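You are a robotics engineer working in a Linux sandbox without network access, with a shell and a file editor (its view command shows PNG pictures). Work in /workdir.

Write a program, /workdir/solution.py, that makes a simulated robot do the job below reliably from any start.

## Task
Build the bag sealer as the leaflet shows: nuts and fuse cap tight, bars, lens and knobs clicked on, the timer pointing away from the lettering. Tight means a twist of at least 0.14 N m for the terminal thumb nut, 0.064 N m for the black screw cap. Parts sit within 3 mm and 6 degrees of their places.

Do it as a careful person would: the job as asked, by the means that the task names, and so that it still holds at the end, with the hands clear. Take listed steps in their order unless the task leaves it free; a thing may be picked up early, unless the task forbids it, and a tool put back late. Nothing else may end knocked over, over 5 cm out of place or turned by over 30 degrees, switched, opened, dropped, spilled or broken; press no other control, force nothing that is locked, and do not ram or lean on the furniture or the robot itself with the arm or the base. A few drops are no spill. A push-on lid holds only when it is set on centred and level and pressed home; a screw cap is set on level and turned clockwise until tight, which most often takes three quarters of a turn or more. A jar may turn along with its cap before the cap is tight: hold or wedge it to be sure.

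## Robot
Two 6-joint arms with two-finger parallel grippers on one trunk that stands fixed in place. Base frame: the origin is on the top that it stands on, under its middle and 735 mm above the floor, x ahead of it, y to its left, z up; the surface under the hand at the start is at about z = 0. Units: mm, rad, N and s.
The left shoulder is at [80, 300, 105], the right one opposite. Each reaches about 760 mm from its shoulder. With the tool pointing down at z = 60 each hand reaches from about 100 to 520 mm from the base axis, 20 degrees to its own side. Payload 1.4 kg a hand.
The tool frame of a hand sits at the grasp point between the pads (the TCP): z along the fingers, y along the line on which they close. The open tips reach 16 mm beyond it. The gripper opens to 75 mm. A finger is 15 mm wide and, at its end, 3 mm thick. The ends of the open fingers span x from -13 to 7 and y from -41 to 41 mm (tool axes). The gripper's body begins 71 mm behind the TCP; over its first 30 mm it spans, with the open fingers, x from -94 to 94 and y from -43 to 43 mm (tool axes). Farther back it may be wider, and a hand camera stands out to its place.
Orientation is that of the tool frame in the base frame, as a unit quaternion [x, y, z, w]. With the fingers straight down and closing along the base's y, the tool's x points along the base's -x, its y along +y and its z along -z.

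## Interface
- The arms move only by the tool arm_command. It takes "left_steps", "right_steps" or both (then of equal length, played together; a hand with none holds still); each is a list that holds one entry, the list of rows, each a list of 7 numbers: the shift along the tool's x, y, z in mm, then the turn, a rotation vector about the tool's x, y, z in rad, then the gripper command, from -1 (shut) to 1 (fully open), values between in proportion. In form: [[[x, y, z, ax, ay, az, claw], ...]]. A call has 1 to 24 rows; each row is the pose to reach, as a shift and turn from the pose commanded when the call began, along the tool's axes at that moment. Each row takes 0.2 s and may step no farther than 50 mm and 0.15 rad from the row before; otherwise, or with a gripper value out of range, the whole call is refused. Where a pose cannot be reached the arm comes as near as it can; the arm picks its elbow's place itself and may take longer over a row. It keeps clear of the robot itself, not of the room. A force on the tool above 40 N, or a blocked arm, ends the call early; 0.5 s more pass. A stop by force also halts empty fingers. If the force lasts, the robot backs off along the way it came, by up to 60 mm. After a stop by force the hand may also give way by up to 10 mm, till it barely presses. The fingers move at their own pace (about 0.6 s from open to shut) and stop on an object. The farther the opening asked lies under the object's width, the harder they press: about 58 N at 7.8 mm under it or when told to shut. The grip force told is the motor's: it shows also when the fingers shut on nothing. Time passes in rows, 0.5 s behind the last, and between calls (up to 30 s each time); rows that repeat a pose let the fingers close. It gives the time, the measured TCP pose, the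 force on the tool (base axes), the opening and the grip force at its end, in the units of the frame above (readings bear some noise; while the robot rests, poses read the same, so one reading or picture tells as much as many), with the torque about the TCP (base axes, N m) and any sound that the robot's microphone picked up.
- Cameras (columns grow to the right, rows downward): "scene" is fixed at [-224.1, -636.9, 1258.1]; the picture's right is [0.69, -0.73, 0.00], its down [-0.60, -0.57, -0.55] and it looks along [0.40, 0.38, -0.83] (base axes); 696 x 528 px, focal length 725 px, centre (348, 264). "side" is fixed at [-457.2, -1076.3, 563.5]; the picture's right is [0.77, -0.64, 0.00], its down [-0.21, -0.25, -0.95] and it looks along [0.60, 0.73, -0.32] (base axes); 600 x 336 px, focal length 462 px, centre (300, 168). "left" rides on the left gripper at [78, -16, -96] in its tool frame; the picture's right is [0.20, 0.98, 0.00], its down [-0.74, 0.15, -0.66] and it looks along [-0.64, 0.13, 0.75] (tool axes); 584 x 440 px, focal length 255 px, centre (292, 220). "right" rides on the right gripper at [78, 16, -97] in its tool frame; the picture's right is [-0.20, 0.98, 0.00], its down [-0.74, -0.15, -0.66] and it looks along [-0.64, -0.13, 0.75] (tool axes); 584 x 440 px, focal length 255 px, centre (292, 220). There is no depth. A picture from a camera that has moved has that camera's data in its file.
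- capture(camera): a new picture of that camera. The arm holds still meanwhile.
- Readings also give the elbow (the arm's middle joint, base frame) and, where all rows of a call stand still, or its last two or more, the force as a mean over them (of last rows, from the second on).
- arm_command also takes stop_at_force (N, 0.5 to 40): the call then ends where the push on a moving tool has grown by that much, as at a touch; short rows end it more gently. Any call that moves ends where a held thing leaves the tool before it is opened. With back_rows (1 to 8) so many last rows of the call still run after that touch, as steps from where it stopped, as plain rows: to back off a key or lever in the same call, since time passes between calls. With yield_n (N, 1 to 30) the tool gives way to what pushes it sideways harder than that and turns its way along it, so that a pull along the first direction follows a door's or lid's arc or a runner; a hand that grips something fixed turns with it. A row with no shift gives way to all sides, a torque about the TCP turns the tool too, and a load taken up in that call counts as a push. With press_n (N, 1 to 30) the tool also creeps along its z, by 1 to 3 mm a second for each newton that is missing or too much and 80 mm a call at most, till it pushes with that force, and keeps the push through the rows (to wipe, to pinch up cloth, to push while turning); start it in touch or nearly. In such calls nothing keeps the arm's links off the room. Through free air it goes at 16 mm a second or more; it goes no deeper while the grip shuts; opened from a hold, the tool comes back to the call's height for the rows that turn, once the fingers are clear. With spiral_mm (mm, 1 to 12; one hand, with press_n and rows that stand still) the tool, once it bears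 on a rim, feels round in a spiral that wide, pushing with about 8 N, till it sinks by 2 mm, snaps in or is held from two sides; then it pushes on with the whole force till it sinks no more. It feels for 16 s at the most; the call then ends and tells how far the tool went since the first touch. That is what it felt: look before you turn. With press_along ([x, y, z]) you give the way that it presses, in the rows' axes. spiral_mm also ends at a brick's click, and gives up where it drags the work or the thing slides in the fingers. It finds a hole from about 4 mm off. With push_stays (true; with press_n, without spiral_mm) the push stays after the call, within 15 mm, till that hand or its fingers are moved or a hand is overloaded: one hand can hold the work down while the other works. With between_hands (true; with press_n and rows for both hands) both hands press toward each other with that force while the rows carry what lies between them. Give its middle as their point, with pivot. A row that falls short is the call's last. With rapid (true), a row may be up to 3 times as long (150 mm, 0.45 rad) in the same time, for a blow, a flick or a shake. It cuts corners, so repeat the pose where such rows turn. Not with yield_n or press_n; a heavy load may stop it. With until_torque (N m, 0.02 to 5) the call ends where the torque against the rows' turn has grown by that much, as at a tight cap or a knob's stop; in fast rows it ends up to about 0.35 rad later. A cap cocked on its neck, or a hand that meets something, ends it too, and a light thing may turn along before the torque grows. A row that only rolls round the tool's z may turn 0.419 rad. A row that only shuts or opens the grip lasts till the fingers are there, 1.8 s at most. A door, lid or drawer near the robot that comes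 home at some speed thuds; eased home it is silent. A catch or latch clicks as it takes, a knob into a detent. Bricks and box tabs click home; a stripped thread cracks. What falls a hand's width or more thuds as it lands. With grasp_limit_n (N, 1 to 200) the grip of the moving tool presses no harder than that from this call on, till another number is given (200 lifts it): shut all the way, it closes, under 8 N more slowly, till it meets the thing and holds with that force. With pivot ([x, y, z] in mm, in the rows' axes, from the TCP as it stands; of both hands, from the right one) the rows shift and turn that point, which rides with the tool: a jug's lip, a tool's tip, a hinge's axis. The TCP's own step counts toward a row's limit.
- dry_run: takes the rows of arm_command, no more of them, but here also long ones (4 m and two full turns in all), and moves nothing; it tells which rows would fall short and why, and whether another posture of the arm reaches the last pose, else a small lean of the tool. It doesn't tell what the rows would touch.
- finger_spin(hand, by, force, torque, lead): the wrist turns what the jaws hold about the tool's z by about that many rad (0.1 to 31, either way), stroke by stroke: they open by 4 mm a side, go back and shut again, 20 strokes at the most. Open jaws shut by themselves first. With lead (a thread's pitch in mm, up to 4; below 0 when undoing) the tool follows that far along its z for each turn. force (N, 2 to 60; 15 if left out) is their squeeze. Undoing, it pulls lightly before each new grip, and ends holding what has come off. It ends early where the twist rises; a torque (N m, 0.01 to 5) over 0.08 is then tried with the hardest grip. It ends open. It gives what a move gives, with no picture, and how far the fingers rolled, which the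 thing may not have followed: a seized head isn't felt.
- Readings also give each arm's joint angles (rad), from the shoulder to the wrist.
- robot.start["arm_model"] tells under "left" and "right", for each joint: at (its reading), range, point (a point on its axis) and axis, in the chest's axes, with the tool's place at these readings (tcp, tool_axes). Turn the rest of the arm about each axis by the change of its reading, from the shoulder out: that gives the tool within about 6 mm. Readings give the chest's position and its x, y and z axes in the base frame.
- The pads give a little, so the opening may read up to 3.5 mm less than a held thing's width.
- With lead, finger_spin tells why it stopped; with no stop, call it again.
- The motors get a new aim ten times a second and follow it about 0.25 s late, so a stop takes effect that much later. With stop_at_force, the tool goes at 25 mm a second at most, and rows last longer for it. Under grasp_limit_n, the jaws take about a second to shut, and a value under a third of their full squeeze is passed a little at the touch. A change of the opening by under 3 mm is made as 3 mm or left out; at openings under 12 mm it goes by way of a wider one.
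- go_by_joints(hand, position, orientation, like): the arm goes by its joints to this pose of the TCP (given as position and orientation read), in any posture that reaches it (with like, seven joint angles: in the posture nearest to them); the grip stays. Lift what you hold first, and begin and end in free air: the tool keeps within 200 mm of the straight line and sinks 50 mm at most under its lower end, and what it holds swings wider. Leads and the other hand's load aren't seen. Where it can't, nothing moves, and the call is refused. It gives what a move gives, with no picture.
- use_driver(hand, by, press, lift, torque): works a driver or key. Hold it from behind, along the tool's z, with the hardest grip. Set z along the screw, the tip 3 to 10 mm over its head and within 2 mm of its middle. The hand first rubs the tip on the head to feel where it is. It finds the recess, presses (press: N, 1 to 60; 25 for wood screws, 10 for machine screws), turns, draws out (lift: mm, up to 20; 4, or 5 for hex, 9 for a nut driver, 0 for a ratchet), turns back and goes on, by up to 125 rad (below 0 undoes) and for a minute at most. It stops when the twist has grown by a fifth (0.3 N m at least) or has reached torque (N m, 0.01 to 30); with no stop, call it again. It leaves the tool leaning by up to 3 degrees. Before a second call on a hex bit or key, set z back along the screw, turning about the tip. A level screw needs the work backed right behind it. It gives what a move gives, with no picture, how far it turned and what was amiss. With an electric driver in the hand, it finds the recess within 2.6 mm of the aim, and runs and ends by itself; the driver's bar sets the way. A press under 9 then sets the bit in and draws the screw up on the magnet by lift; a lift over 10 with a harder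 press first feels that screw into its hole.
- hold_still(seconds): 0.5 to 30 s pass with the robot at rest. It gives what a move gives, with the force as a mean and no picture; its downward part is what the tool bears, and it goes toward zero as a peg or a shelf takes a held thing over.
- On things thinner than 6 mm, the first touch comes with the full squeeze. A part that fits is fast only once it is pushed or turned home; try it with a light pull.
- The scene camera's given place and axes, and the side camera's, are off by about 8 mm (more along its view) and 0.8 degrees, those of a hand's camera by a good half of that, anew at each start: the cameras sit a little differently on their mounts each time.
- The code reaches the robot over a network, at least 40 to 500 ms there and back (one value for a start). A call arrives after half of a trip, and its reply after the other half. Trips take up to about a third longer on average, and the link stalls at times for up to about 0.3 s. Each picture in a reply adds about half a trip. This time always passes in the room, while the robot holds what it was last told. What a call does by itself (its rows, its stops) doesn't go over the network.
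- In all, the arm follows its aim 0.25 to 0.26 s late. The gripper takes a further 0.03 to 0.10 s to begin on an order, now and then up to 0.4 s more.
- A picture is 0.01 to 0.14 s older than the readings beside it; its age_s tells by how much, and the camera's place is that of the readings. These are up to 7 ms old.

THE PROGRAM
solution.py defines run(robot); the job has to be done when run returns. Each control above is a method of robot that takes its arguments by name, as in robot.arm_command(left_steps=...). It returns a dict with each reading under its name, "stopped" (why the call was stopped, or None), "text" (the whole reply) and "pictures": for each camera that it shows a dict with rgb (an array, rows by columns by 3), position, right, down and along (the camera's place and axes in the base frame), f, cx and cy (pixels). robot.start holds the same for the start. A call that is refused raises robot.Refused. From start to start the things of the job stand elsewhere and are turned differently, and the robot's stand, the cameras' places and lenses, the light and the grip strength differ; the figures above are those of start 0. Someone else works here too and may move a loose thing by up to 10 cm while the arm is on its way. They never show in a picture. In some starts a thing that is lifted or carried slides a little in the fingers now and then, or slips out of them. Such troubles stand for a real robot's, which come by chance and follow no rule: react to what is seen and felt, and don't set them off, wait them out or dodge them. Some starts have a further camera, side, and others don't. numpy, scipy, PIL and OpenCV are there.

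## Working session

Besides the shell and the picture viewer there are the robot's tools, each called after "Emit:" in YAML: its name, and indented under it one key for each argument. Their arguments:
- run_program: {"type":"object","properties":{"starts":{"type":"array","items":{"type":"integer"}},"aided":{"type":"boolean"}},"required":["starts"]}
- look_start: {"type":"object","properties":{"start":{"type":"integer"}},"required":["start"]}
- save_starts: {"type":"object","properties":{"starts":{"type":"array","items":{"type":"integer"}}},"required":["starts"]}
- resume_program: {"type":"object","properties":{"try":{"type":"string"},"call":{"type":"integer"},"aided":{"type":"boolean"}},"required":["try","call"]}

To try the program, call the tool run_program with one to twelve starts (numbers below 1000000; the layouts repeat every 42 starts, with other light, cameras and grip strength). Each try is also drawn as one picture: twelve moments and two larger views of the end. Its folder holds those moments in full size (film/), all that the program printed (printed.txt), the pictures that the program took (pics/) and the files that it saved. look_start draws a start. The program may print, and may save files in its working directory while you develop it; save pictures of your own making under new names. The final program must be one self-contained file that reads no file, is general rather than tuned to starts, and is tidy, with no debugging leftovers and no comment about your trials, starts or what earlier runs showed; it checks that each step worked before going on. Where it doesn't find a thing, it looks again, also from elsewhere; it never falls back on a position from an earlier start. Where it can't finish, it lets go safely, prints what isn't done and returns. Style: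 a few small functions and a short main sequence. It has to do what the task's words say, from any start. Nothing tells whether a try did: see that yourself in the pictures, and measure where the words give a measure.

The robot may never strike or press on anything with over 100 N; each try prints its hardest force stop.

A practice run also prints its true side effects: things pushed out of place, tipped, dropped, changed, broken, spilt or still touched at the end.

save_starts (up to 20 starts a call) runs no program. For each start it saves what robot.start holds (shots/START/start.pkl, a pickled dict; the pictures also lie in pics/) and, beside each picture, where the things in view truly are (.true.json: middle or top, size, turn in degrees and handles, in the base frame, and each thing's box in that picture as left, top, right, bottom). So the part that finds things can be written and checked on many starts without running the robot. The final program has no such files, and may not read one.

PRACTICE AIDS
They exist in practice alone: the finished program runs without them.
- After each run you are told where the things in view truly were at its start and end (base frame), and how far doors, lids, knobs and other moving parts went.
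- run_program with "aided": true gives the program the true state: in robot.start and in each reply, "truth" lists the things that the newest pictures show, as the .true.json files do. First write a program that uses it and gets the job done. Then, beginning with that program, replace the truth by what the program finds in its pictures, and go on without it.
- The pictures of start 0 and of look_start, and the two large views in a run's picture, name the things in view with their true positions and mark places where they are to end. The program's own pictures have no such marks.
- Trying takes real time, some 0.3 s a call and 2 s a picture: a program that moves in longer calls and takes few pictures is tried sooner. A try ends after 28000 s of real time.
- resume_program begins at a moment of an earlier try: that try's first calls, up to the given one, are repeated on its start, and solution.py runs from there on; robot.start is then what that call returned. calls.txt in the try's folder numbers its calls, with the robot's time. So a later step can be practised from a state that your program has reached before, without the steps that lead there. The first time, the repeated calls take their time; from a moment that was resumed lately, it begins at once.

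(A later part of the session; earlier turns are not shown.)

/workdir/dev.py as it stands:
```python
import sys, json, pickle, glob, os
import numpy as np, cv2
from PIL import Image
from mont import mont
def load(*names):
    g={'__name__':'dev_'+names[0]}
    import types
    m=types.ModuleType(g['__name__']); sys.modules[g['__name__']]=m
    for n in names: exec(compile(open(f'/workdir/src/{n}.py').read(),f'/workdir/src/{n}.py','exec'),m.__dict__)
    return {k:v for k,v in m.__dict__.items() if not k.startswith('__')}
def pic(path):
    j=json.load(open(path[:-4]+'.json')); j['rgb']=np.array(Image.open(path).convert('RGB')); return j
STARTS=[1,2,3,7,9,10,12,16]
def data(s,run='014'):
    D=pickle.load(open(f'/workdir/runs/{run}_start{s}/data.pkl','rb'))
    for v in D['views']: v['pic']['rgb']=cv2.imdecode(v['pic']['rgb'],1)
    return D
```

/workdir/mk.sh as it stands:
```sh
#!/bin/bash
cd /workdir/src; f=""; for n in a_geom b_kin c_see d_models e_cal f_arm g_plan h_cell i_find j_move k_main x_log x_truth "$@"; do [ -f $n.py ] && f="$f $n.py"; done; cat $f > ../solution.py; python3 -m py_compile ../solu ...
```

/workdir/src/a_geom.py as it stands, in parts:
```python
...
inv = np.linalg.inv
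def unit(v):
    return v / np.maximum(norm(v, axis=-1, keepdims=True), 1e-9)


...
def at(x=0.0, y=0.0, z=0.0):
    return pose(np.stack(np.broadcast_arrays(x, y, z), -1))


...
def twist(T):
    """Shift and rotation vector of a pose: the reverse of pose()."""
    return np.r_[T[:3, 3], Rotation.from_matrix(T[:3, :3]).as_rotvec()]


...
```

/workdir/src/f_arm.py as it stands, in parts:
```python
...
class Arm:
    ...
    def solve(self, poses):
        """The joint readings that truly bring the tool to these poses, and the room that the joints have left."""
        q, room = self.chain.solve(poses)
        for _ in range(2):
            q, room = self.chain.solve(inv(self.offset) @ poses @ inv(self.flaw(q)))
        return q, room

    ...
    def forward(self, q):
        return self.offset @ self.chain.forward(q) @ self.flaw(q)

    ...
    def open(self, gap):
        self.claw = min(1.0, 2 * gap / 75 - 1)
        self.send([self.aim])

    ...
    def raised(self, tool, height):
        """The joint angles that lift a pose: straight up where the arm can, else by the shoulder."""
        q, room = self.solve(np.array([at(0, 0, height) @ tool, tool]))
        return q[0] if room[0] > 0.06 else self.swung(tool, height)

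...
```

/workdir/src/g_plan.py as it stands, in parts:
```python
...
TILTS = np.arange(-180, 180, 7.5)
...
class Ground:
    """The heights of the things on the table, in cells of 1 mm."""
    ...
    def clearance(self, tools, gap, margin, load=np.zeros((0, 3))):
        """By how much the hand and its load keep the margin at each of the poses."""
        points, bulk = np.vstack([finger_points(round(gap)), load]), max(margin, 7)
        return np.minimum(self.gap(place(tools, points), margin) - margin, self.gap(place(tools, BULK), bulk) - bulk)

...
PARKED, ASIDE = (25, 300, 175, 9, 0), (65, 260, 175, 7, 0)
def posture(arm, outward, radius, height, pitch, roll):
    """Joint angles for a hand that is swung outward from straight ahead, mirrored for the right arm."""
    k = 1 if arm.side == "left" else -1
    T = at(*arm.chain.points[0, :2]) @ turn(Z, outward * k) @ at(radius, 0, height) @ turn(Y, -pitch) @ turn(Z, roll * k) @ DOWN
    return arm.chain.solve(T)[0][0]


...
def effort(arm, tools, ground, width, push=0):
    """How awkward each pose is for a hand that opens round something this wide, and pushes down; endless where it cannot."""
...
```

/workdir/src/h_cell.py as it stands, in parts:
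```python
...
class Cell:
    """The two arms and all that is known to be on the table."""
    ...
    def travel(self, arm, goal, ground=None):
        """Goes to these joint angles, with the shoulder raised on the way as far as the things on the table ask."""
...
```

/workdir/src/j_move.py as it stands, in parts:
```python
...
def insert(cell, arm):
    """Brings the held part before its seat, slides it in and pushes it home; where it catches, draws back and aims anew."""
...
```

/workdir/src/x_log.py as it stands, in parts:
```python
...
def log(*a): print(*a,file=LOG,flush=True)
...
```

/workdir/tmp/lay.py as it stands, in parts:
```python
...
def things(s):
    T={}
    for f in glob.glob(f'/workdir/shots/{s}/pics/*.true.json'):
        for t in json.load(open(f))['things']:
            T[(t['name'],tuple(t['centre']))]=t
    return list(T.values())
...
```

```bash
cd /workdir && cat tmp/t9.py; cat ov.sh; cat tmp/ed.py
```

```text
import sys,time; sys.path.insert(0,'/workdir'); sys.path.insert(0,'/workdir/tmp')
from t8 import *
from t7 import get
def best_mount(V,given,sights):
    cov=doubt((2.5,2.9,6),.4,given)
    def go(d,cov=cov):
        T=d; r=align([Sight(v,F,T,o,np.eye(6),doubt(0,0)) for v,F,o in sights],cov); r.T=moved(T,r.step); return r
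    R=[go(given@at(*d)@inv(given)) for d in itertools.product((-4,0,4),(-4,0,4),(-7,0,7))]
    b=max(R,key=lambda r:r.support)
    for _ in range(2): b=go(b.T,cov/16)
    return b.support,inv(b.T)@given
def resid(snaps,mount):
    out=[]
    for d,v,items in snaps:
        tool=v.T@inv(mount); F=fingers(d['gap']); F.crease[:]=False
        r=fit(F,tool,doubt((1.5,1.5,.01),.001),[v],items[:1]); out.append(np.r_[r.step[:2],100*r.support])
    return np.median(out,0)
for a in sys.argv[1:]:
    run,s=a.split(':'); files=sorted(glob.glob(f'runs/{run}_start{s}/s*_[mp]_*.pkl')); snaps=[[],[]]; names=set()
    for f in files:
        k=f.split('/')[-1][5:-4]
        if k in names or k[2:] not in('insulator','nut','cover','bar','fuse','lens','timer','spring'): continue
        names.add(k); g=get(f); snaps[int(g[0]['mount'][1,3]>0)].append(g)
    for k in (0,1):
        if not snaps[k]: continue
        V,given,mount=views_of(run,s,k); F=fingers(75); S=[(v,F,[]) for v in V[::4]]
        sup,m1=best_mount(V,given,S)
        extra=[]
        for d,v,items in snaps[k][:4]:
            w=View(dict(rgb=v.rgb,f=254.9,cx=292,cy=220),np.ones(3),given,[]); w.rgb=v.rgb
            extra.append((w,fingers(d['gap']),[(items[0][0],given@inv(v.T)@items[0][1])]))
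        sup2,m2=best_mount(V,given,S[:3]+extra)
        D=[1,1,1,57.3,57.3,57.3]
        print(a,'LR'[k],'old',resid(snaps[k],mount),'multi %.2f'%sup,resid(snaps[k],m1),'gaps %.2f'%sup2,resid(snaps[k],m2),twist(inv(given)@m2)*D,'d',twist(inv(m2)@m1)*D)
#!/bin/bash
# overview of a run: time per part and troubles
r=$1; shift
for d in $(ls -d runs/${r}_start* | sort -V); do s=${d##*start}; if [ $# -gt 0 ] && ! [[ " $* " == *" $s "* ]]; then continue; fi
echo "#$s: $(grep -E '^==|TROUBLE|^end|NOT FOUND|SLID|^  lined|^plan' $d/log.txt | awk '/^==/{printf " |%s@%d",$2,$4; next} /^end/{printf " |END@%d cpu%d",$3,$5; next} /TROUBLE/{$1=""; gsub(/ the /," "); printf " !%s!",substr($0,1,44); next} /NOT FOUND/{printf " ?%s",$2; next} /SLID/{printf "~"; next} /lined/{printf "."; next} /^plan/{printf " %s",substr($3,1,1)}')"; done
def sub(f,a,b,n=1):
    f='/workdir/src/'+f+'.py'; s=open(f).read(); assert a in s,(f,a); open(f,'w').write(s.replace(a,b,n))
def cut(f,a,b,new):
    """replace from marker a up to (not including) marker b"""
    f='/workdir/src/'+f+'.py'; s=open(f).read(); i=s.index(a); j=s.index(b,i+1) if b else len(s); open(f,'w').write(s[:i]+new+s[j:])
```

```bash
cd /workdir && ./ov.sh 028 16 2>&1 | head -80; grep -n "refused\|TROUBLE\|>>" runs/028_start16/log.txt | head -60
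```

```text
#16:  |insulator@0 l. |strip@198 l l. |nut@284 l. |nut@551 l. |cover@865 l. |bar@928 r. |bar@983 r. |spring@1074 r r r r l l r l l l r r l l r l l ! fingers did not get round spring! l l l ! fingers did not get round spring! r l ! fingers did not get round spring! l ! fingers did not get round spring! r l l l l ! fingers did not get round spring! l ! fingers did not get round spring! l ! fingers did not get round spring! r l ! fingers did not get round spring! l ! fingers did not get round spring! l ! fingers did not get round spring! l ! fingers did not get round spring! l ! fingers did not get round spring! l l l ! fingers did not get round spring! r l l l ! fingers did not get round spring! r r l ! left arm was stopped: out of reach! l ! fingers did not get round spring! |END@3607 cpu648
97:    refused left hand would fall short: row 7, 8, 9 (row 7: joint 6 at its end (1 is at the shoulder); short by 32.0 mm an
322:      >> heard: snap ['heard']
367:      >> heard: snap ['heard']
374:    refused right hand would fall short: row 8, 9 (row 8: the arm would meet the robot's body; short by 5.0 mm and 0.0 rad
376:    refused right hand would fall short: row 9 (row 9: the arm would meet the robot's body; short by 5.0 mm and 0.0 rad; n
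378:    refused right hand would fall short: row 9 (row 9: the arm would meet the robot's body; short by 5.0 mm and 0.0 rad; n
380:    refused right hand would fall short: row 8, 9 (row 8: the arm would meet the robot's body; short by 19.0 mm and 0.0 ra
382:    refused left hand would fall short: row 8, 9 (row 8: the arm would meet the robot's body; short by 43.0 mm and 0.576 r
384:    refused left hand would fall short: row 7, 8, 9 (row 7: the arm would meet the robot's body; short by 4.0 mm and 0.052
386:    refused right hand would fall short: row 8, 9 (row 8: the arm would meet the robot's body; short by 24.0 mm and 0.0 ra
388:    refused left hand would fall short: row 7, 8, 9 (row 7: the arm would meet the robot's body; short by 17.0 mm and 3.87
390:    refused left hand would fall short: row 7, 8, 9 (row 7: the arm would meet the robot's body; short by 6.0 mm and 0.052
392:    refused left hand would fall short: row 8, 9 (row 8: the arm would meet the robot's body; short by 11.0 mm and 0.0 rad
394:    refused right hand would fall short: row 8, 9 (row 8: the arm would meet the other arm; short by 31.0 mm and 0.0 rad; 
396:    refused right hand would fall short: row 8, 9 (row 8: the arm would meet the other arm; short by 17.0 mm and 0.035 rad
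398:    refused left hand would fall short: row 8, 9 (row 8: the arm would meet the robot's body; short by 41.0 mm and 0.0 rad
400:    refused left hand would fall short: row 7, 8, 9 (row 7: the arm would meet the robot's body; short by 21.0 mm and 5.79
402:    refused right hand would fall short: row 8, 9 (row 8: the arm would meet the robot's body; short by 26.0 mm and 0.0 ra
404:    refused left hand would fall short: row 8, 9 (row 8: the arm would meet the robot's body; short by 34.0 mm and 0.0 rad
407:      >> left hand out of reach, approached as far as the arm can: row 6 (row 6: the arm would meet the robot's body; short by 5.0 mm and 0.0 rad) []
408:      >> left hand out of reach, approached as far as the arm can: row 1 (row 1: the arm would meet the robot's body; short by 9.0 mm and 0.035 rad) []
409:      >> left hand out of reach, approached as far as the arm can: row 1 (row 1: the arm would meet the robot's body; short by 11.0 mm and 0.035 rad) []
410:      >> left hand out of reach, approached as far as the arm can: row 1 (row 1: the arm would meet the robot's body; short by 12.0 mm and 0.052 rad) []
411:      >> left hand out of reach, approached as far as the arm can: row 1 (row 1: the arm would meet the robot's body; short by 15.0 mm and 0.052 rad) []
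412:      >> left hand out of reach, approached as far as the arm can: row 1 (row 1: the arm would meet the robot's body; short by 14.0 mm and 0.035 rad) []
413:      >> left hand out of reach, approached as far as the arm can: row 1 (row 1: the arm would meet the robot's body; short by 15.0 mm and 0.07 rad) []
414:      >> left hand out of reach, approached as far as the arm can: row 1 (row 1: the arm would meet the robot's body; short by 15.0 mm and 0.035 rad) []
415:      >> left hand out of reach, approached as far as the arm can: row 1 (row 1: the arm would meet the robot's body; short by 17.0 mm and 0.035 rad) []
416:      >> left hand out of reach, approached as far as the arm can: row 1 (row 1: the arm would meet the robot's body; short by 18.0 mm and 0.035 rad) []
417:      >> left hand out of reach, approached as far as the arm can: row 1 (row 1: the arm would meet the robot's body; short by 20.0 mm and 0.035 rad) []
420:      >> left hand out of reach, approached as far as the arm can: row 1 (row 1: the arm would meet the robot's body; short by 5.0 mm and 0.017 rad) []
421:      >> left hand out of reach, approached as far as the arm can: row 1 (row 1: the arm would meet the robot's body; short by 23.0 mm and 0.052 rad) []
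422:      >> left hand out of reach, approached as far as the arm can: row 1 (row 1: the arm would meet the robot's body; short by 21.0 mm and 0.052 rad) []
423:      >> left hand out of reach, approached as far as the arm can: row 1 (row 1: the arm would meet the robot's body; short by 21.0 mm and 0.017 rad) []
424:      >> left hand out of reach, approached as far as the arm can: row 1 (row 1: the arm would meet the robot's body; short by 22.0 mm and 0.035 rad) []
425:      >> left hand out of reach, approached as far as the arm can: row 1 (row 1: the arm would meet the robot's body; short by 25.0 mm and 0.035 rad) []
426:      >> left hand out of reach, approached as far as the arm can: row 1 (row 1: the arm would meet the robot's body; short by 24.0 mm and 0.035 rad) []
427:      >> left hand out of reach, approached as far as the arm can: row 1 (row 1: the arm would meet the robot's body; short by 27.0 mm and 0.035 rad) []
428:      >> left hand out of reach, approached as far as the arm can: row 1 (row 1: the arm would meet the robot's body; short by 27.0 mm and 0.052 rad) []
429:      >> left hand out of reach, approached as far as the arm can: row 1 (row 1: the arm would meet the robot's body; short by 31.0 mm and 0.052 rad) []
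430:      >> left hand out of reach, approached as far as the arm can: row 1 (row 1: the arm would meet the robot's body; short by 32.0 mm and 0.052 rad) []
433:TROUBLE the fingers did not get round the spring
468:    refused left hand would fall short: row 7, 8, 9 (row 7: the arm would meet the robot's body; short by 34.0 mm and 0.14
470:    refused left hand would fall short: row 8, 9 (row 8: the arm would meet the robot's body; short by 38.0 mm and 0.0 rad
475:      >> the left forearm leant on something, up to 14 N ['the left forearm leant on something, up to 14 N']
476:      >> the left forearm leant on something, up to 14 N ['the left forearm leant on something, up to 14 N']
477:      >> the left forearm leant on something, up to 16 N ['the left forearm leant on something, up to 16 N']
478:      >> the left forearm leant on something, up to 17 N ['the left forearm leant on something, up to 17 N']
479:      >> the left forearm leant on something, up to 18 N ['the left forearm leant on something, up to 18 N']
480:      >> the left forearm leant on something, up to 20 N ['the left forearm leant on something, up to 20 N']
481:      >> the left forearm leant on something, up to 20 N ['the left forearm leant on something, up to 20 N']
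482:      >> the left forearm leant on something, up to 19 N ['the left forearm leant on something, up to 19 N']
483:      >> the left forearm leant on something, up to 18 N ['the left forearm leant on something, up to 18 N']
484:      >> the left forearm leant on something, up to 23 N ['the left forearm leant on something, up to 23 N']
485:      >> left hand out of reach, approached as far as the arm can: row 1 (row 1: the arm would meet the robot's body; short by 5.0 mm and 0.017 rad) | the left forearm leant on something, up to 20 N ['the left forearm leant on something, up to 20 N']
486:      >> the left forearm leant on something, up to 20 N ['the left forearm leant on something, up to 20 N']
489:TROUBLE the fingers did not get round the spring
490:      >> the left forearm leant on something, up to 7 N ['the left forearm leant on something, up to 7 N']
525:    refused right hand would fall short: row 7, 8, 9 (row 7: the arm would meet the other arm; short by 24.0 mm and 0.035 
528:      >> left hand out of reach, approached as far as the arm can: row 5 (row 5: the arm would meet the robot's body; short by 4.0 mm and 0.0 rad) []
```

```bash
cd /workdir && sed -n 372,433p runs/028_start16/log.txt | grep -v ">>" | cut -c1-220; sed -n 466,492p runs/028_start16/log.txt | grep -v ">>" | cut -c1-220; ls runs/028_start16 | head -30; ls runs/028_start16/film
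```

```text
== spring t 1074.9 cpu 87
plan spring right take 7.4 on 2.2 direct 9.6 spots 0 contact [ 0  0 31] tilt -37.5 inset 11
    refused right hand would fall short: row 8, 9 (row 8: the arm would meet the robot's body; short by 5.0 mm and 0.0 rad
plan spring right take 10.3 on 2.7 direct 13.0 spots 0 contact [ 0  0 31] tilt -45.0 inset 11
    refused right hand would fall short: row 9 (row 9: the arm would meet the robot's body; short by 5.0 mm and 0.0 rad; n
plan spring right take 12.1 on 4.8 direct 16.9 spots 0 contact [ 0  0 31] tilt 22.5 inset 13
    refused right hand would fall short: row 9 (row 9: the arm would meet the robot's body; short by 5.0 mm and 0.0 rad; n
plan spring right take 16.0 on 3.9 direct 19.9 spots 0 contact [ 0  0 31] tilt -45.0 inset 13
    refused right hand would fall short: row 8, 9 (row 8: the arm would meet the robot's body; short by 19.0 mm and 0.0 ra
plan spring left take 15.0 on 5.1 direct 20.1 spots 0 contact [ 0  0 31] tilt 52.5 inset 13
    refused left hand would fall short: row 8, 9 (row 8: the arm would meet the robot's body; short by 43.0 mm and 0.576 r
plan spring left take 31.1 on 1.6 direct 32.7 spots 0 contact [ 0  0 31] tilt 30.0 inset 11
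    refused left hand would fall short: row 7, 8, 9 (row 7: the arm would meet the robot's body; short by 4.0 mm and 0.052
plan spring right take 29.0 on 3.9 direct 32.9 spots 0 contact [ 0  0 31] tilt -45.0 inset 13
    refused right hand would fall short: row 8, 9 (row 8: the arm would meet the robot's body; short by 24.0 mm and 0.0 ra
plan spring left take 35.6 on 4.4 direct 40.0 spots 0 contact [ 0  0 31] tilt 45.0 inset 13
    refused left hand would fall short: row 7, 8, 9 (row 7: the arm would meet the robot's body; short by 17.0 mm and 3.87
plan spring left take 36.9 on 4.4 direct 41.4 spots 0 contact [ 0  0 31] tilt 45.0 inset 13
    refused left hand would fall short: row 7, 8, 9 (row 7: the arm would meet the robot's body; short by 6.0 mm and 0.052
plan spring left take 37.0 on 4.4 direct 41.4 spots 0 contact [ 0  0 31] tilt 45.0 inset 13
    refused left hand would fall short: row 8, 9 (row 8: the arm would meet the robot's body; short by 11.0 mm and 0.0 rad
plan spring right take 41.5 on 2.6 direct 44.1 spots 0 contact [ 0  0 31] tilt -30.0 inset 13
    refused right hand would fall short: row 8, 9 (row 8: the arm would meet the other arm; short by 31.0 mm and 0.0 rad; 
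plan spring right take 43.5 on 2.6 direct 46.2 spots 0 contact [ 0  0 31] tilt -30.0 inset 13
    refused right hand would fall short: row 8, 9 (row 8: the arm would meet the other arm; short by 17.0 mm and 0.035 rad
plan spring left take 43.2 on 4.0 direct 47.2 spots 0 contact [ 0  0 31] tilt 37.5 inset 13
    refused left hand would fall short: row 8, 9 (row 8: the arm would meet the robot's body; short by 41.0 mm and 0.0 rad
plan spring left take 44.2 on 5.1 direct 49.3 spots 0 contact [ 0  0 31] tilt 52.5 inset 13
    refused left hand would fall short: row 7, 8, 9 (row 7: the arm would meet the robot's body; short by 21.0 mm and 5.79
plan spring right take 45.9 on 4.7 direct 50.6 spots 0 contact [ 0  0 31] tilt -52.5 inset 13
    refused right hand would fall short: row 8, 9 (row 8: the arm would meet the robot's body; short by 26.0 mm and 0.0 ra
plan spring left take 59.6 on 2.8 direct 62.4 spots 0 contact [ 0  0 31] tilt 30.0 inset 13
    refused left hand would fall short: row 8, 9 (row 8: the arm would meet the robot's body; short by 34.0 mm and 0.0 rad
plan spring left take 64.3 on 1.6 direct 66.0 spots 0 contact [ 0  0 31] tilt 30.0 inset 11
    see h40 [68.4] [-0.5  0.3 -0.   0.2  0.1 -0. ] miss [-19.2  -0.4  34.    0.3  -0.1  -0.4]
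    settled 9 0.6 [-6.5] extra [[0, 0, 0, 40, 0, 0], [0, 40, 40, 0, 0, 0], [0, 0, -8, -10, -9, -8], [13, -4, 0, -19, 13, -9]]
    see h14 [67.9 70.4] [-0.5  0.5 -0.   0.5  0.2 -0. ] miss [-10.8   0.4  17.4  -0.4  -0.    0.1]
    settled 9 0.3 [-19.2] extra [[0, 0, 0, 40, 0, 0], [22, 40, 40, 0, 0, 19], [0, 0, -8, -10, -9, -8], [25, -4, 0, -19, 20, 7]]
    see h0 [68.5 70.3 70.1] [-0.7  0.7 -0.1  0.7  0.3  0. ] miss [-10.   -0.   16.4  -0.5  -0.1  -0.1]
TROUBLE the fingers did not get round the spring
RES knob [ 457.6 -347.2   23. ] [-0.4  0.8 -0. ] tilt 0/0 True
plan spring left take 49.9 on 5.6 direct 55.6 spots 0 contact [ 0  0 31] tilt 52.5 inset 13
    refused left hand would fall short: row 7, 8, 9 (row 7: the arm would meet the robot's body; short by 34.0 mm and 0.14
plan spring left take 62.0 on 7.1 direct 69.1 spots 161 contact [ 0  0 31] tilt 37.5 inset 13
    refused left hand would fall short: row 8, 9 (row 8: the arm would meet the robot's body; short by 38.0 mm and 0.0 rad
plan spring left take 66.9 on 4.6 direct 71.6 spots 0 contact [ 0  0 31] tilt 30.0 inset 11
    see h40 [70.4] [ 0.4 -1.4 -0.   0.2  0.1 -0. ] miss [-14.3  -1.7  37.5  -0.3   1.8  -0.2]
    settled 2 0.6 [-1.6] extra 
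    see h14 [70.1 70.6] [ 0.4 -1.3 -0.1  0.2  0.1  0. ] miss [-7.4  0.3 13.9 -0.1  0.2  0.2]
    settled 9 2.2 [-7.1] extra [[0, 0, 0, 40, 0, 0], [4, 40, 40, 0, 0, 0], [-2, 0, -8, -10, -9, -7], [25, -4, 0, -19, 20, 7]]
    see h0 [70.2 70.  70.1] [ 0.1 -1.  -0.1  0.3  0.1  0. ] miss [-1.9  0.9  7.3 -0.6  1.7 -0.2]
TROUBLE the fingers did not get round the spring
body 0.61 [300.  58.] -90
calibrated 0.4556652549150637
calls.txt
creep.txt
film
film.png
log.txt
pics
printed.txt
s001_p_insulator.pkl
s002_p_insulator.pkl
s003_p_insulator.pkl
s004_m_insulator.pkl
s005_m_insulator.pkl
s006_m_insulator.pkl
s007_m_insulator.pkl
s008_m_insulator.pkl
s009_m_insulator.pkl
s010_m_insulator.pkl
s011_r_insulator.pkl
s012_p_strip.pkl
s013_p_strip.pkl
s014_p_strip.pkl
s015_m_strip.pkl
s016_m_strip.pkl
s017_m_strip.pkl
s018_m_strip.pkl
s019_m_strip.pkl
s020_m_strip.pkl
s021_m_strip.pkl
s022_r_strip.pkl
s023_p_nut.pkl
00_0s.png
01_76s.png
02_172s.png
03_334s.png
04_645s.png
05_894s.png
06_1223s.png
07_1505s.png
08_2093s.png
09_2872s.png
10_3200s.png
11_3607s.png
```

```bash
cd /workdir && cat tmp/lay.py tmp/sv.py; python3 - <<'E'
import sys; sys.path.insert(0,'tmp')
from lay import *
import numpy as np
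for s in range(42):
    T=things(s)
    L=[t for t in (T.values() if isinstance(T,dict) else T)]
    out=[]
    for t in L:
        c=np.array(t.get('centre',t.get('top',[0,0,0])))
        d=min(np.hypot(c[0]-60,abs(c[1])-300),999)
        if d<135: out.append('%s (%d,%d,%d) d%d tilt%s'%(t['name'],*c,d,t.get('tilt')))
    print(s,out)
E
```

```text
import json,glob,sys
import numpy as np
def things(s):
    T={}
    for f in glob.glob(f'/workdir/shots/{s}/pics/*.true.json'):
        for t in json.load(open(f))['things']:
            T[(t['name'],tuple(t['centre']))]=t
    return list(T.values())
if __name__=='__main__':
    by={}
    for s in list(range(42))+[42,43,44,84]:
        for t in things(s): by.setdefault(t['name'],[]).append((s,t))
    for n,L in by.items():
        L2=[(s,t) for s,t in L if s<42]
        C=np.array([t['centre'] for s,t in L2])
        print(n,len(L2),L2[0][1]['size'],'x',C[:,0].min(),C[:,0].max(),'y',C[:,1].min(),C[:,1].max())
        print('    tilted:',[(s,t['tilt'],int(t['centre'][2])) for s,t in L2 if t['tilt']>2])
        if n in('sealer body','sealer arm','white insulator bar','heating strip','brown non-stick cover'): print('    yaw',[int(t['yaw']) for s,t in L2])
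        if n in('return spring','glass fuse','black screw cap') or 'fuse' in n: print('    z',[int(t['centre'][2]) for s,t in L2 if t['tilt']<=2])
    for s in (0,42,84): print([(t['centre'],t['yaw']) for t in things(s) if t['name'] in('sealer body','return spring','orange lamp lens')])
"""load a survey dump as a Cell"""
import sys,os; sys.path.insert(0,'/workdir'); sys.path.insert(0,'/workdir/tmp')
from dev import *
import time,types
os.makedirs('/tmp/scratch',exist_ok=True); _d=os.getcwd(); os.chdir('/tmp/scratch')
G=load('a_geom','b_kin','c_see','d_models','e_cal','f_arm','g_plan','h_cell','i_find','j_move','k_main','x_log','x_truth','x_dev'); os.chdir(_d)
globals().update(G); M=sys.modules['dev_a_geom']
def verbose(on=True): M.log=print if on else (lambda *a:None)
verbose(False)
def survey(run,s,n=1):
    D=pickle.load(open(f'/workdir/runs/{run}_start{s}/survey{n}.pkl','rb'))
    robot=types.SimpleNamespace(start=pickle.load(open(f'/workdir/shots/{s%42}/start.pkl','rb')))
    c=Cell(robot)
    for a,(fl,m) in zip(c.arms,D['arms']): a.flaws,a.mount=fl,m
    for j,T,m,side in D['views']:
        rgb=cv2.imdecode(j,1)[...,::-1]; v=View(dict(rgb=rgb,f=254.9,cx=292,cy=220),np.ones(3),T,[(fingers(75,.7),inv(m))]); v.rgb=rgb.astype(np.float32)/.8; v.arm=c.arms[side=='right']; c.views.append(v)
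    c.body.T=D['body']; c.rest.T=D['rest']
    for t,T in zip(c.trays,D['trays']): t.T=T
    c.obstacles.append(Thing('leaflet',LEAFLET,D['leaflet']))
    for p,(done,T) in zip(c.parts,D['parts']): p.done,p.T=done,T
    c.truth=D['truth']; c.P={p.name:p for p in c.parts}
    return c
0 ['return spring (175,240,21) d129 tilt0']
1 []
2 []
3 ['return spring (139,406,21) d132 tilt0']
4 []
5 ['return spring (142,347,21) d94 tilt0']
6 []
7 []
8 []
9 []
10 []
11 []
12 []
13 ['return spring (121,222,21) d99 tilt0']
14 ['return spring (149,305,21) d89 tilt0']
15 []
16 ['return spring (118,243,21) d81 tilt0']
17 ['return spring (143,251,21) d96 tilt0']
18 ['return spring (147,246,21) d102 tilt0']
19 ['return spring (164,281,21) d105 tilt0']
20 []
21 []
22 []
23 []
24 []
25 ['return spring (160,261,21) d107 tilt0']
26 []
27 ['return spring (165,337,21) d111 tilt0']
28 []
29 []
30 []
31 []
32 []
33 []
34 []
35 ['return spring (147,283,21) d88 tilt0']
36 []
37 []
38 ['return spring (160,271,21) d104 tilt0']
39 ['return spring (146,276,21) d89 tilt0']
40 []
41 ['return spring (167,271,21) d110 tilt0']
```

View /workdir/runs/028_start16/film.png

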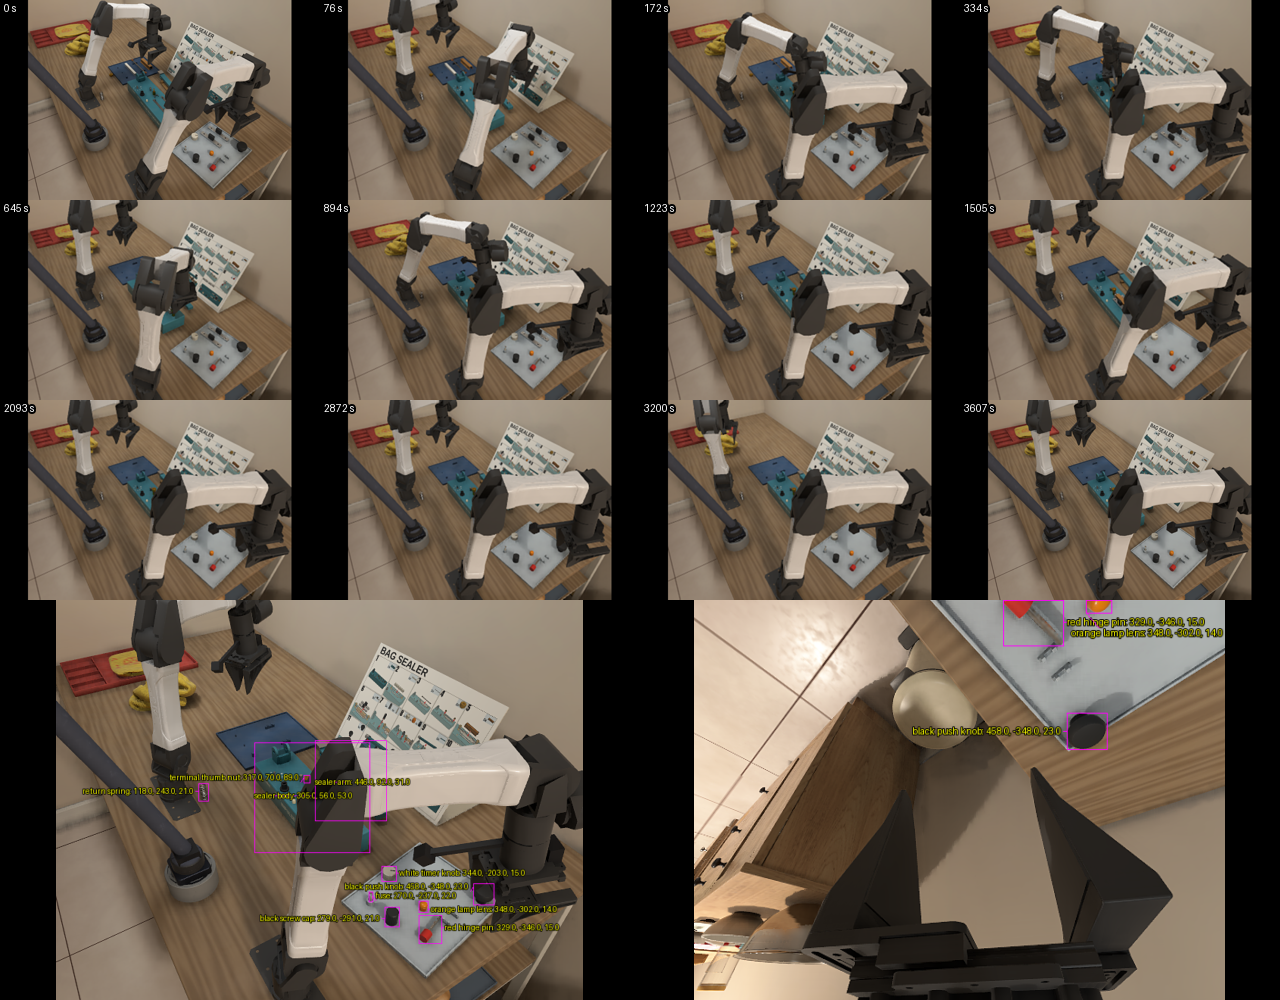

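```bash
cd /workdir && for s in 13 14 17 18 19; do echo "#$s"; sed -n '/^== spring/,/^== fuse/p' runs/028_start$s/log.txt | grep -E "^plan|refused|TROUBLE|see h0|>>" | cut -c1-170 | head -24; done
```

```text
#13
plan spring right take 2.7 on 1.1 direct 3.8 spots 0 contact [ 0  0 31] tilt -30.0 inset 7
      >> right hand out of reach, approached as far as the arm can: row 7 (row 7: the arm would meet the robot's body; short by 3.0 mm and 0.017 rad) []
      >> right hand out of reach, approached as far as the arm can: row 1 (row 1: the arm would meet the robot's body; short by 9.0 mm and 0.017 rad) []
      >> right hand out of reach, approached as far as the arm can: row 1 (row 1: the arm would meet the robot's body; short by 11.0 mm and 0.052 rad) []
      >> right hand out of reach, approached as far as the arm can: row 1 (row 1: the arm would meet the robot's body; short by 14.0 mm and 0.052 rad) []
      >> right hand out of reach, approached as far as the arm can: row 1 (row 1: the arm would meet the robot's body; short by 15.0 mm and 0.07 rad) []
      >> right hand out of reach, approached as far as the arm can: row 1 (row 1: the arm would meet the robot's body; short by 20.0 mm and 0.07 rad) []
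      >> right hand out of reach, approached as far as the arm can: row 1 (row 1: the arm would meet the robot's body; short by 8.0 mm and 0.052 rad) []
      >> right hand out of reach, approached as far as the arm can: row 1 (row 1: the arm would meet the robot's body; short by 24.0 mm and 0.07 rad) []
      >> right hand out of reach, approached as far as the arm can: row 1 (row 1: the arm would meet the robot's body; short by 23.0 mm and 0.087 rad) []
      >> right hand out of reach, approached as far as the arm can: row 1 (row 1: the arm would meet the robot's body; short by 26.0 mm and 0.105 rad) []
      >> right hand out of reach, approached as far as the arm can: row 1 (row 1: the arm would meet the robot's body; short by 32.0 mm and 0.087 rad) []
      >> right hand out of reach, approached as far as the arm can: row 1 (row 1: the arm would meet the robot's body; short by 14.0 mm and 0.017 rad) []
      >> right hand out of reach, approached as far as the arm can: row 1 (row 1: the arm would meet the robot's body; short by 27.0 mm and 0.052 rad) []
      >> right hand out of reach, approached as far as the arm can: row 1 (row 1: the arm would meet the robot's body; short by 33.0 mm and 0.035 rad) []
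      >> right hand out of reach, approached as far as the arm can: row 1 (row 1: the arm would meet the robot's body; short by 13.0 mm and 0.017 rad) []
      >> right hand out of reach, approached as far as the arm can: row 1 (row 1: the arm would meet the robot's body; short by 19.0 mm and 0.017 rad) []
      >> right hand out of reach, approached as far as the arm can: row 1 (row 1: the arm would meet the robot's body; short by 19.0 mm and 0.017 rad) []
      >> right hand out of reach, approached as far as the arm can: row 1 (row 1: the arm would meet the robot's body; short by 21.0 mm and 0.035 rad) []
      >> right hand out of reach, approached as far as the arm can: row 1 (row 1: the arm would meet the robot's body; short by 22.0 mm and 0.035 rad) []
      >> right hand out of reach, approached as far as the arm can: row 1 (row 1: the arm would meet the robot's body; short by 24.0 mm and 0.035 rad) []
      >> right hand out of reach, approached as far as the arm can: row 1 (row 1: the arm would meet the robot's body; short by 26.0 mm and 0.035 rad) []
      >> right hand out of reach, approached as far as the arm can: row 1 (row 1: the arm would meet the robot's body; short by 28.0 mm and 0.035 rad) []
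    see h0 [41.5 49.2 44.4] [ 3.5 -3.2 -2.6 -0.1 -0.4  0. ] miss [ 3.5  4.4 16.8 -0.3  0.2 -0.5]
#14
plan spring left take 5.0 on 1.4 direct 6.4 spots 0 contact [ 0  0 31] tilt 30.0 inset 7
    see h0 [73.9 73.6 73.7] [-0.1 -0.6 -0.5 -0.2 -0.9 -0. ] miss [-1.5  0.   0.8  0.3 -1.1  0. ]
#17
plan spring left take 6.2 on 1.7 direct 7.8 spots 0 contact [ 0  0 31] tilt 30.0 inset 11
    refused left hand would fall short: row 8, 9 (row 8: the arm would meet the robot's body; short by 6.0 mm and 0.0 rad;
plan spring left take 6.8 on 1.4 direct 8.2 spots 0 contact [ 0  0 31] tilt 30.0 inset 7
    see h0 [68.9 68.6 71.7] [ 0.1 -1.2  0.   0.2  0.1  0. ] miss [-1.6 -0.4  1.6  0.5 -0.6 -0.1]
TROUBLE the spring does not go in
plan spring right take 7.6 on 2.8 direct 10.3 spots 0 contact [ 0  0 31] tilt -45.0 inset 11
    refused right hand would fall short: row 8, 9 (row 8: the arm would meet the robot's body; short by 26.0 mm and 0.0 ra
plan spring left take 8.8 on 3.3 direct 12.1 spots 0 contact [ 0  0 31] tilt 45.0 inset 11
    refused left hand would fall short: row 7, 8, 9 (row 7: the arm would meet the robot's body; short by 7.0 mm and 0.14 
plan spring right take 9.6 on 2.8 direct 12.4 spots 0 contact [ 0  0 31] tilt -45.0 inset 11
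    refused right hand would fall short: row 8, 9 (row 8: the arm would meet the other arm; short by 29.0 mm and 0.0 rad; 
plan spring left take 9.4 on 3.3 direct 12.7 spots 0 contact [ 0  0 31] tilt 45.0 inset 11
    refused left hand would fall short: row 6, 7, 8, 9 (row 6: joint 6 at its end (1 is at the shoulder); short by 34.0 mm
plan spring left take 9.0 on 4.0 direct 13.0 spots 0 contact [ 0  0 31] tilt 45.0 inset 7
    refused left hand would fall short: row 6, 7, 8, 9 (row 6: joint 6 at its end (1 is at the shoulder); short by 36.0 mm
plan spring left take 10.2 on 4.6 direct 14.8 spots 0 contact [ 0  0 31] tilt 30.0 inset 11
    see h0 [68.  69.8 72.7] [ 0.3  0.3 -0.2  0.4 -0.   0. ] miss [-0.9 -0.4  0.5 -0.1  0.  -0.1]
#18
plan spring left take 5.2 on 1.4 direct 6.6 spots 0 contact [ 0  0 31] tilt 30.0 inset 7
    refused left hand would fall short: row 8, 9 (row 8: the arm would meet the robot's body; short by 4.0 mm and 0.0 rad;
plan spring left take 5.4 on 1.4 direct 6.8 spots 0 contact [ 0  0 31] tilt 30.0 inset 7
    see h0 [72.5 72.9 72.6] [-0.4 -1.4 -0.1  0.1 -0.1  0. ] miss [-0.3 -0.7  0.9  0.2 -0.2  0. ]
#19
plan spring left take 6.7 on 1.4 direct 8.0 spots 0 contact [ 0  0 31] tilt 30.0 inset 7
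    refused left hand would fall short: row 8, 9 (row 8: the arm would meet the robot's body; short by 9.0 mm and 0.0 rad;
plan spring left take 7.4 on 1.3 direct 8.7 spots 0 contact [ 0  0 31] tilt 22.5 inset 11
    see h0 [65.4 69.3 70.8] [ 0.2  0.5  0.1  0.2  0.1 -0. ] miss [ 0.1 -0.8 -1.3  0.  -0.  -0.3]
```

```bash
cd /workdir
cat > src/e10.py <<'E'
def run(robot):
    cell=Cell(robot); part=[p for p in cell.parts if p.name=='spring'][0]
    t=[t for t in robot.start['truth'] if t['name']=='return spring']
    log(t, robot.start['arm_model']['left']['range'])
    c=np.array(t[0]['centre'][:2],float) if t else np.array([118.,243])
    ground=Ground([]); out=[]
    for arm in cell.arms: cell.travel(arm,posture(arm,*PARKED),ground); arm.open(30)
    for arm in cell.arms:
        cell.travel(arm.other,posture(arm.other,*(ASIDE if arm.side=='right' else PARKED)),ground)
        cell.travel(arm,posture(arm,*PARKED),ground)
        u=unit(c-arm.chain.points[0,:2]*[1,1 if arm.side=='left' else -1])
        for shift in (0,8):
            T=at(*(c+shift*u))
            for g in part.grips[len(TILTS):2*len(TILTS)]:
                tools=T@part.symmetries@g.tool
                q,room=arm.solve(tools); cost=effort(arm,tools,ground,17)
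                for k in np.flatnonzero((room>0.02)&(ground.clearance(tools,29,1)>-3)&(tools[:,2,2]<-.4)):
                    path=[*np.linspace(arm.q,arm.raised(tools[k],40),8)[1:],arm.raised(tools[k],14),q[k]]
                    P=arm.chain.forward(np.array(path))
                    rows=[[*map(float,twist(inv(arm.aim)@U)),2*29/75-1] for U in P]
                    try: text=robot.dry_run(**{arm.side+'_steps':[rows]})['text']
                    except robot.Refused as e: text='REFUSED '+str(e)
                    tilt=TILTS[[h is g for h in part.grips].index(True)%len(TILTS)]
                    log(arm.side,shift,'tilt',tilt,'spin',k*15,'room %.2f cost %.1f'%(room[k],cost[k]),text[:260].replace('\n',' | '))
                    out.append((arm.side,shift,tilt,k,q[k],P[-1],arm.other.q,text))
    pickle.dump(out,open('dry.pkl','wb'))
E
./mk.sh e10 && echo ok
```

```text
ok
```

Emit:
run_program:
  starts: [16,39]
  aided: true

```text
start 16: the program ran to its end; ended at 84 s after 586 calls; force stops 0; side effects: none; picture: runs/029_start16/film.png
truly, at the start (base frame, mm): sealer body middle [305.0, 56.0, 53.0], turned -91.0 degrees; white insulator bar middle [352.0, 393.0, 14.0], turned -90.0 degrees; heating strip middle [406.0, 393.0, 17.0], turned -90.0 degrees; brown non-stick cover middle [458.0, 392.0, 16.0], turned -90.0 degrees; return spring middle [118.0, 243.0, 21.0], turned 68.0 degrees; sealer arm middle [446.0, 92.0, 31.0], turned -96.0 degrees; red hinge pin middle [329.0, -346.0, 15.0], turned -73.0 degrees; fuse middle [270.0, -237.0, 22.0], turned -81.0 degrees; terminal thumb nut middle [110.0, 463.0, 7.0], turned 21.0 degrees; terminal thumb nut middle [236.0, 406.0, 7.0], turned -110.0 degrees; clamp bar middle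 [393.0, -248.0, 21.0], turned -81.0 degrees; clamp bar middle [441.0, -240.0, 21.0], turned -81.0 degrees; black push knob middle [458.0, -348.0, 23.0], turned -56.0 degrees; black screw cap middle [279.0, -291.0, 21.0], turned -81.0 degrees; orange lamp lens middle [348.0, -302.0, 14.0], turned -112.0 degrees; white timer knob middle [344.0, -203.0, 15.0], turned -131.0 degrees
truly, at the end (base frame, mm): sealer body middle [305.0, 56.0, 53.0], turned -91.0 degrees; white insulator bar middle [352.0, 393.0, 14.0], turned -90.0 degrees; heating strip middle [406.0, 393.0, 17.0], turned -90.0 degrees; brown non-stick cover middle [458.0, 392.0, 16.0], turned -90.0 degrees; return spring middle [118.0, 243.0, 21.0], turned 68.0 degrees; sealer arm middle [446.0, 92.0, 31.0], turned -96.0 degrees; red hinge pin middle [329.0, -346.0, 15.0], turned -73.0 degrees; fuse middle [270.0, -237.0, 22.0], turned -81.0 degrees; terminal thumb nut middle [110.0, 463.0, 7.0], turned 21.0 degrees; terminal thumb nut middle [236.0, 406.0, 7.0], turned -110.0 degrees; clamp bar middle [393.0, -248.0, 21.0], turned -81.0 degrees; clamp bar middle [441.0, -240.0, 21.0], turned -81.0 degrees; black push knob middle [458.0, -348.0, 23.0], turned -56.0 degrees; black screw cap middle [279.0, -291.0, 21.0], turned -81.0 degrees; orange lamp lens middle [348.0, -302.0, 14.0], turned -112.0 degrees; white timer knob middle [344.0, -203.0, 15.0], turned -131.0 degrees

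start 39: the program ran to its end; ended at 100 s after 546 calls; force stops 0; side effects: none; picture: runs/029_start39/film.png
truly, at the start (base frame, mm): sealer body middle [289.0, -38.0, 53.0], turned -90.0 degrees; white insulator bar middle [343.0, 285.0, 14.0], turned -90.0 degrees; heating strip middle [397.0, 285.0, 17.0], turned -90.0 degrees; brown non-stick cover middle [449.0, 285.0, 16.0], turned -90.0 degrees; return spring middle [146.0, 276.0, 21.0], turned -113.0 degrees; sealer arm middle [418.0, -5.0, 31.0], turned -80.0 degrees; red hinge pin middle [235.0, -428.0, 15.0], turned 75.0 degrees; fuse middle [257.0, -286.0, 22.0], turned -96.0 degrees; terminal thumb nut middle [356.0, 403.0, 9.0], turned 171.0 degrees; terminal thumb nut middle [259.0, 399.0, 9.0], turned 1.0 degrees; clamp bar middle [373.0, -329.0, 21.0], turned -96.0 degrees; clamp bar middle [420.0, -335.0, 21.0], turned -96.0 degrees; black push knob middle [397.0, -428.0, 23.0], turned -96.0 degrees; black screw cap middle [253.0, -319.0, 18.0], turned 170.0 degrees; orange lamp lens middle [326.0, -308.0, 14.0], turned -137.0 degrees; white timer knob middle [319.0, -376.0, 15.0], turned -95.0 degrees
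truly, at the end (base frame, mm): sealer body middle [289.0, -38.0, 53.0], turned -90.0 degrees; white insulator bar middle [343.0, 285.0, 14.0], turned -90.0 degrees; heating strip middle [397.0, 285.0, 17.0], turned -90.0 degrees; brown non-stick cover middle [449.0, 285.0, 16.0], turned -90.0 degrees; return spring middle [146.0, 276.0, 21.0], turned -113.0 degrees; sealer arm middle [418.0, -5.0, 31.0], turned -80.0 degrees; red hinge pin middle [235.0, -428.0, 15.0], turned 75.0 degrees; fuse middle [257.0, -286.0, 22.0], turned -96.0 degrees; terminal thumb nut middle [356.0, 403.0, 9.0], turned 171.0 degrees; terminal thumb nut middle [259.0, 399.0, 9.0], turned 1.0 degrees; clamp bar middle [373.0, -329.0, 21.0], turned -96.0 degrees; clamp bar middle [420.0, -335.0, 21.0], turned -96.0 degrees; black push knob middle [397.0, -428.0, 23.0], turned -96.0 degrees; black screw cap middle [253.0, -319.0, 18.0], turned 170.0 degrees; orange lamp lens middle [326.0, -308.0, 14.0], turned -137.0 degrees; white timer knob middle [319.0, -376.0, 15.0], turned -95.0 degrees
```

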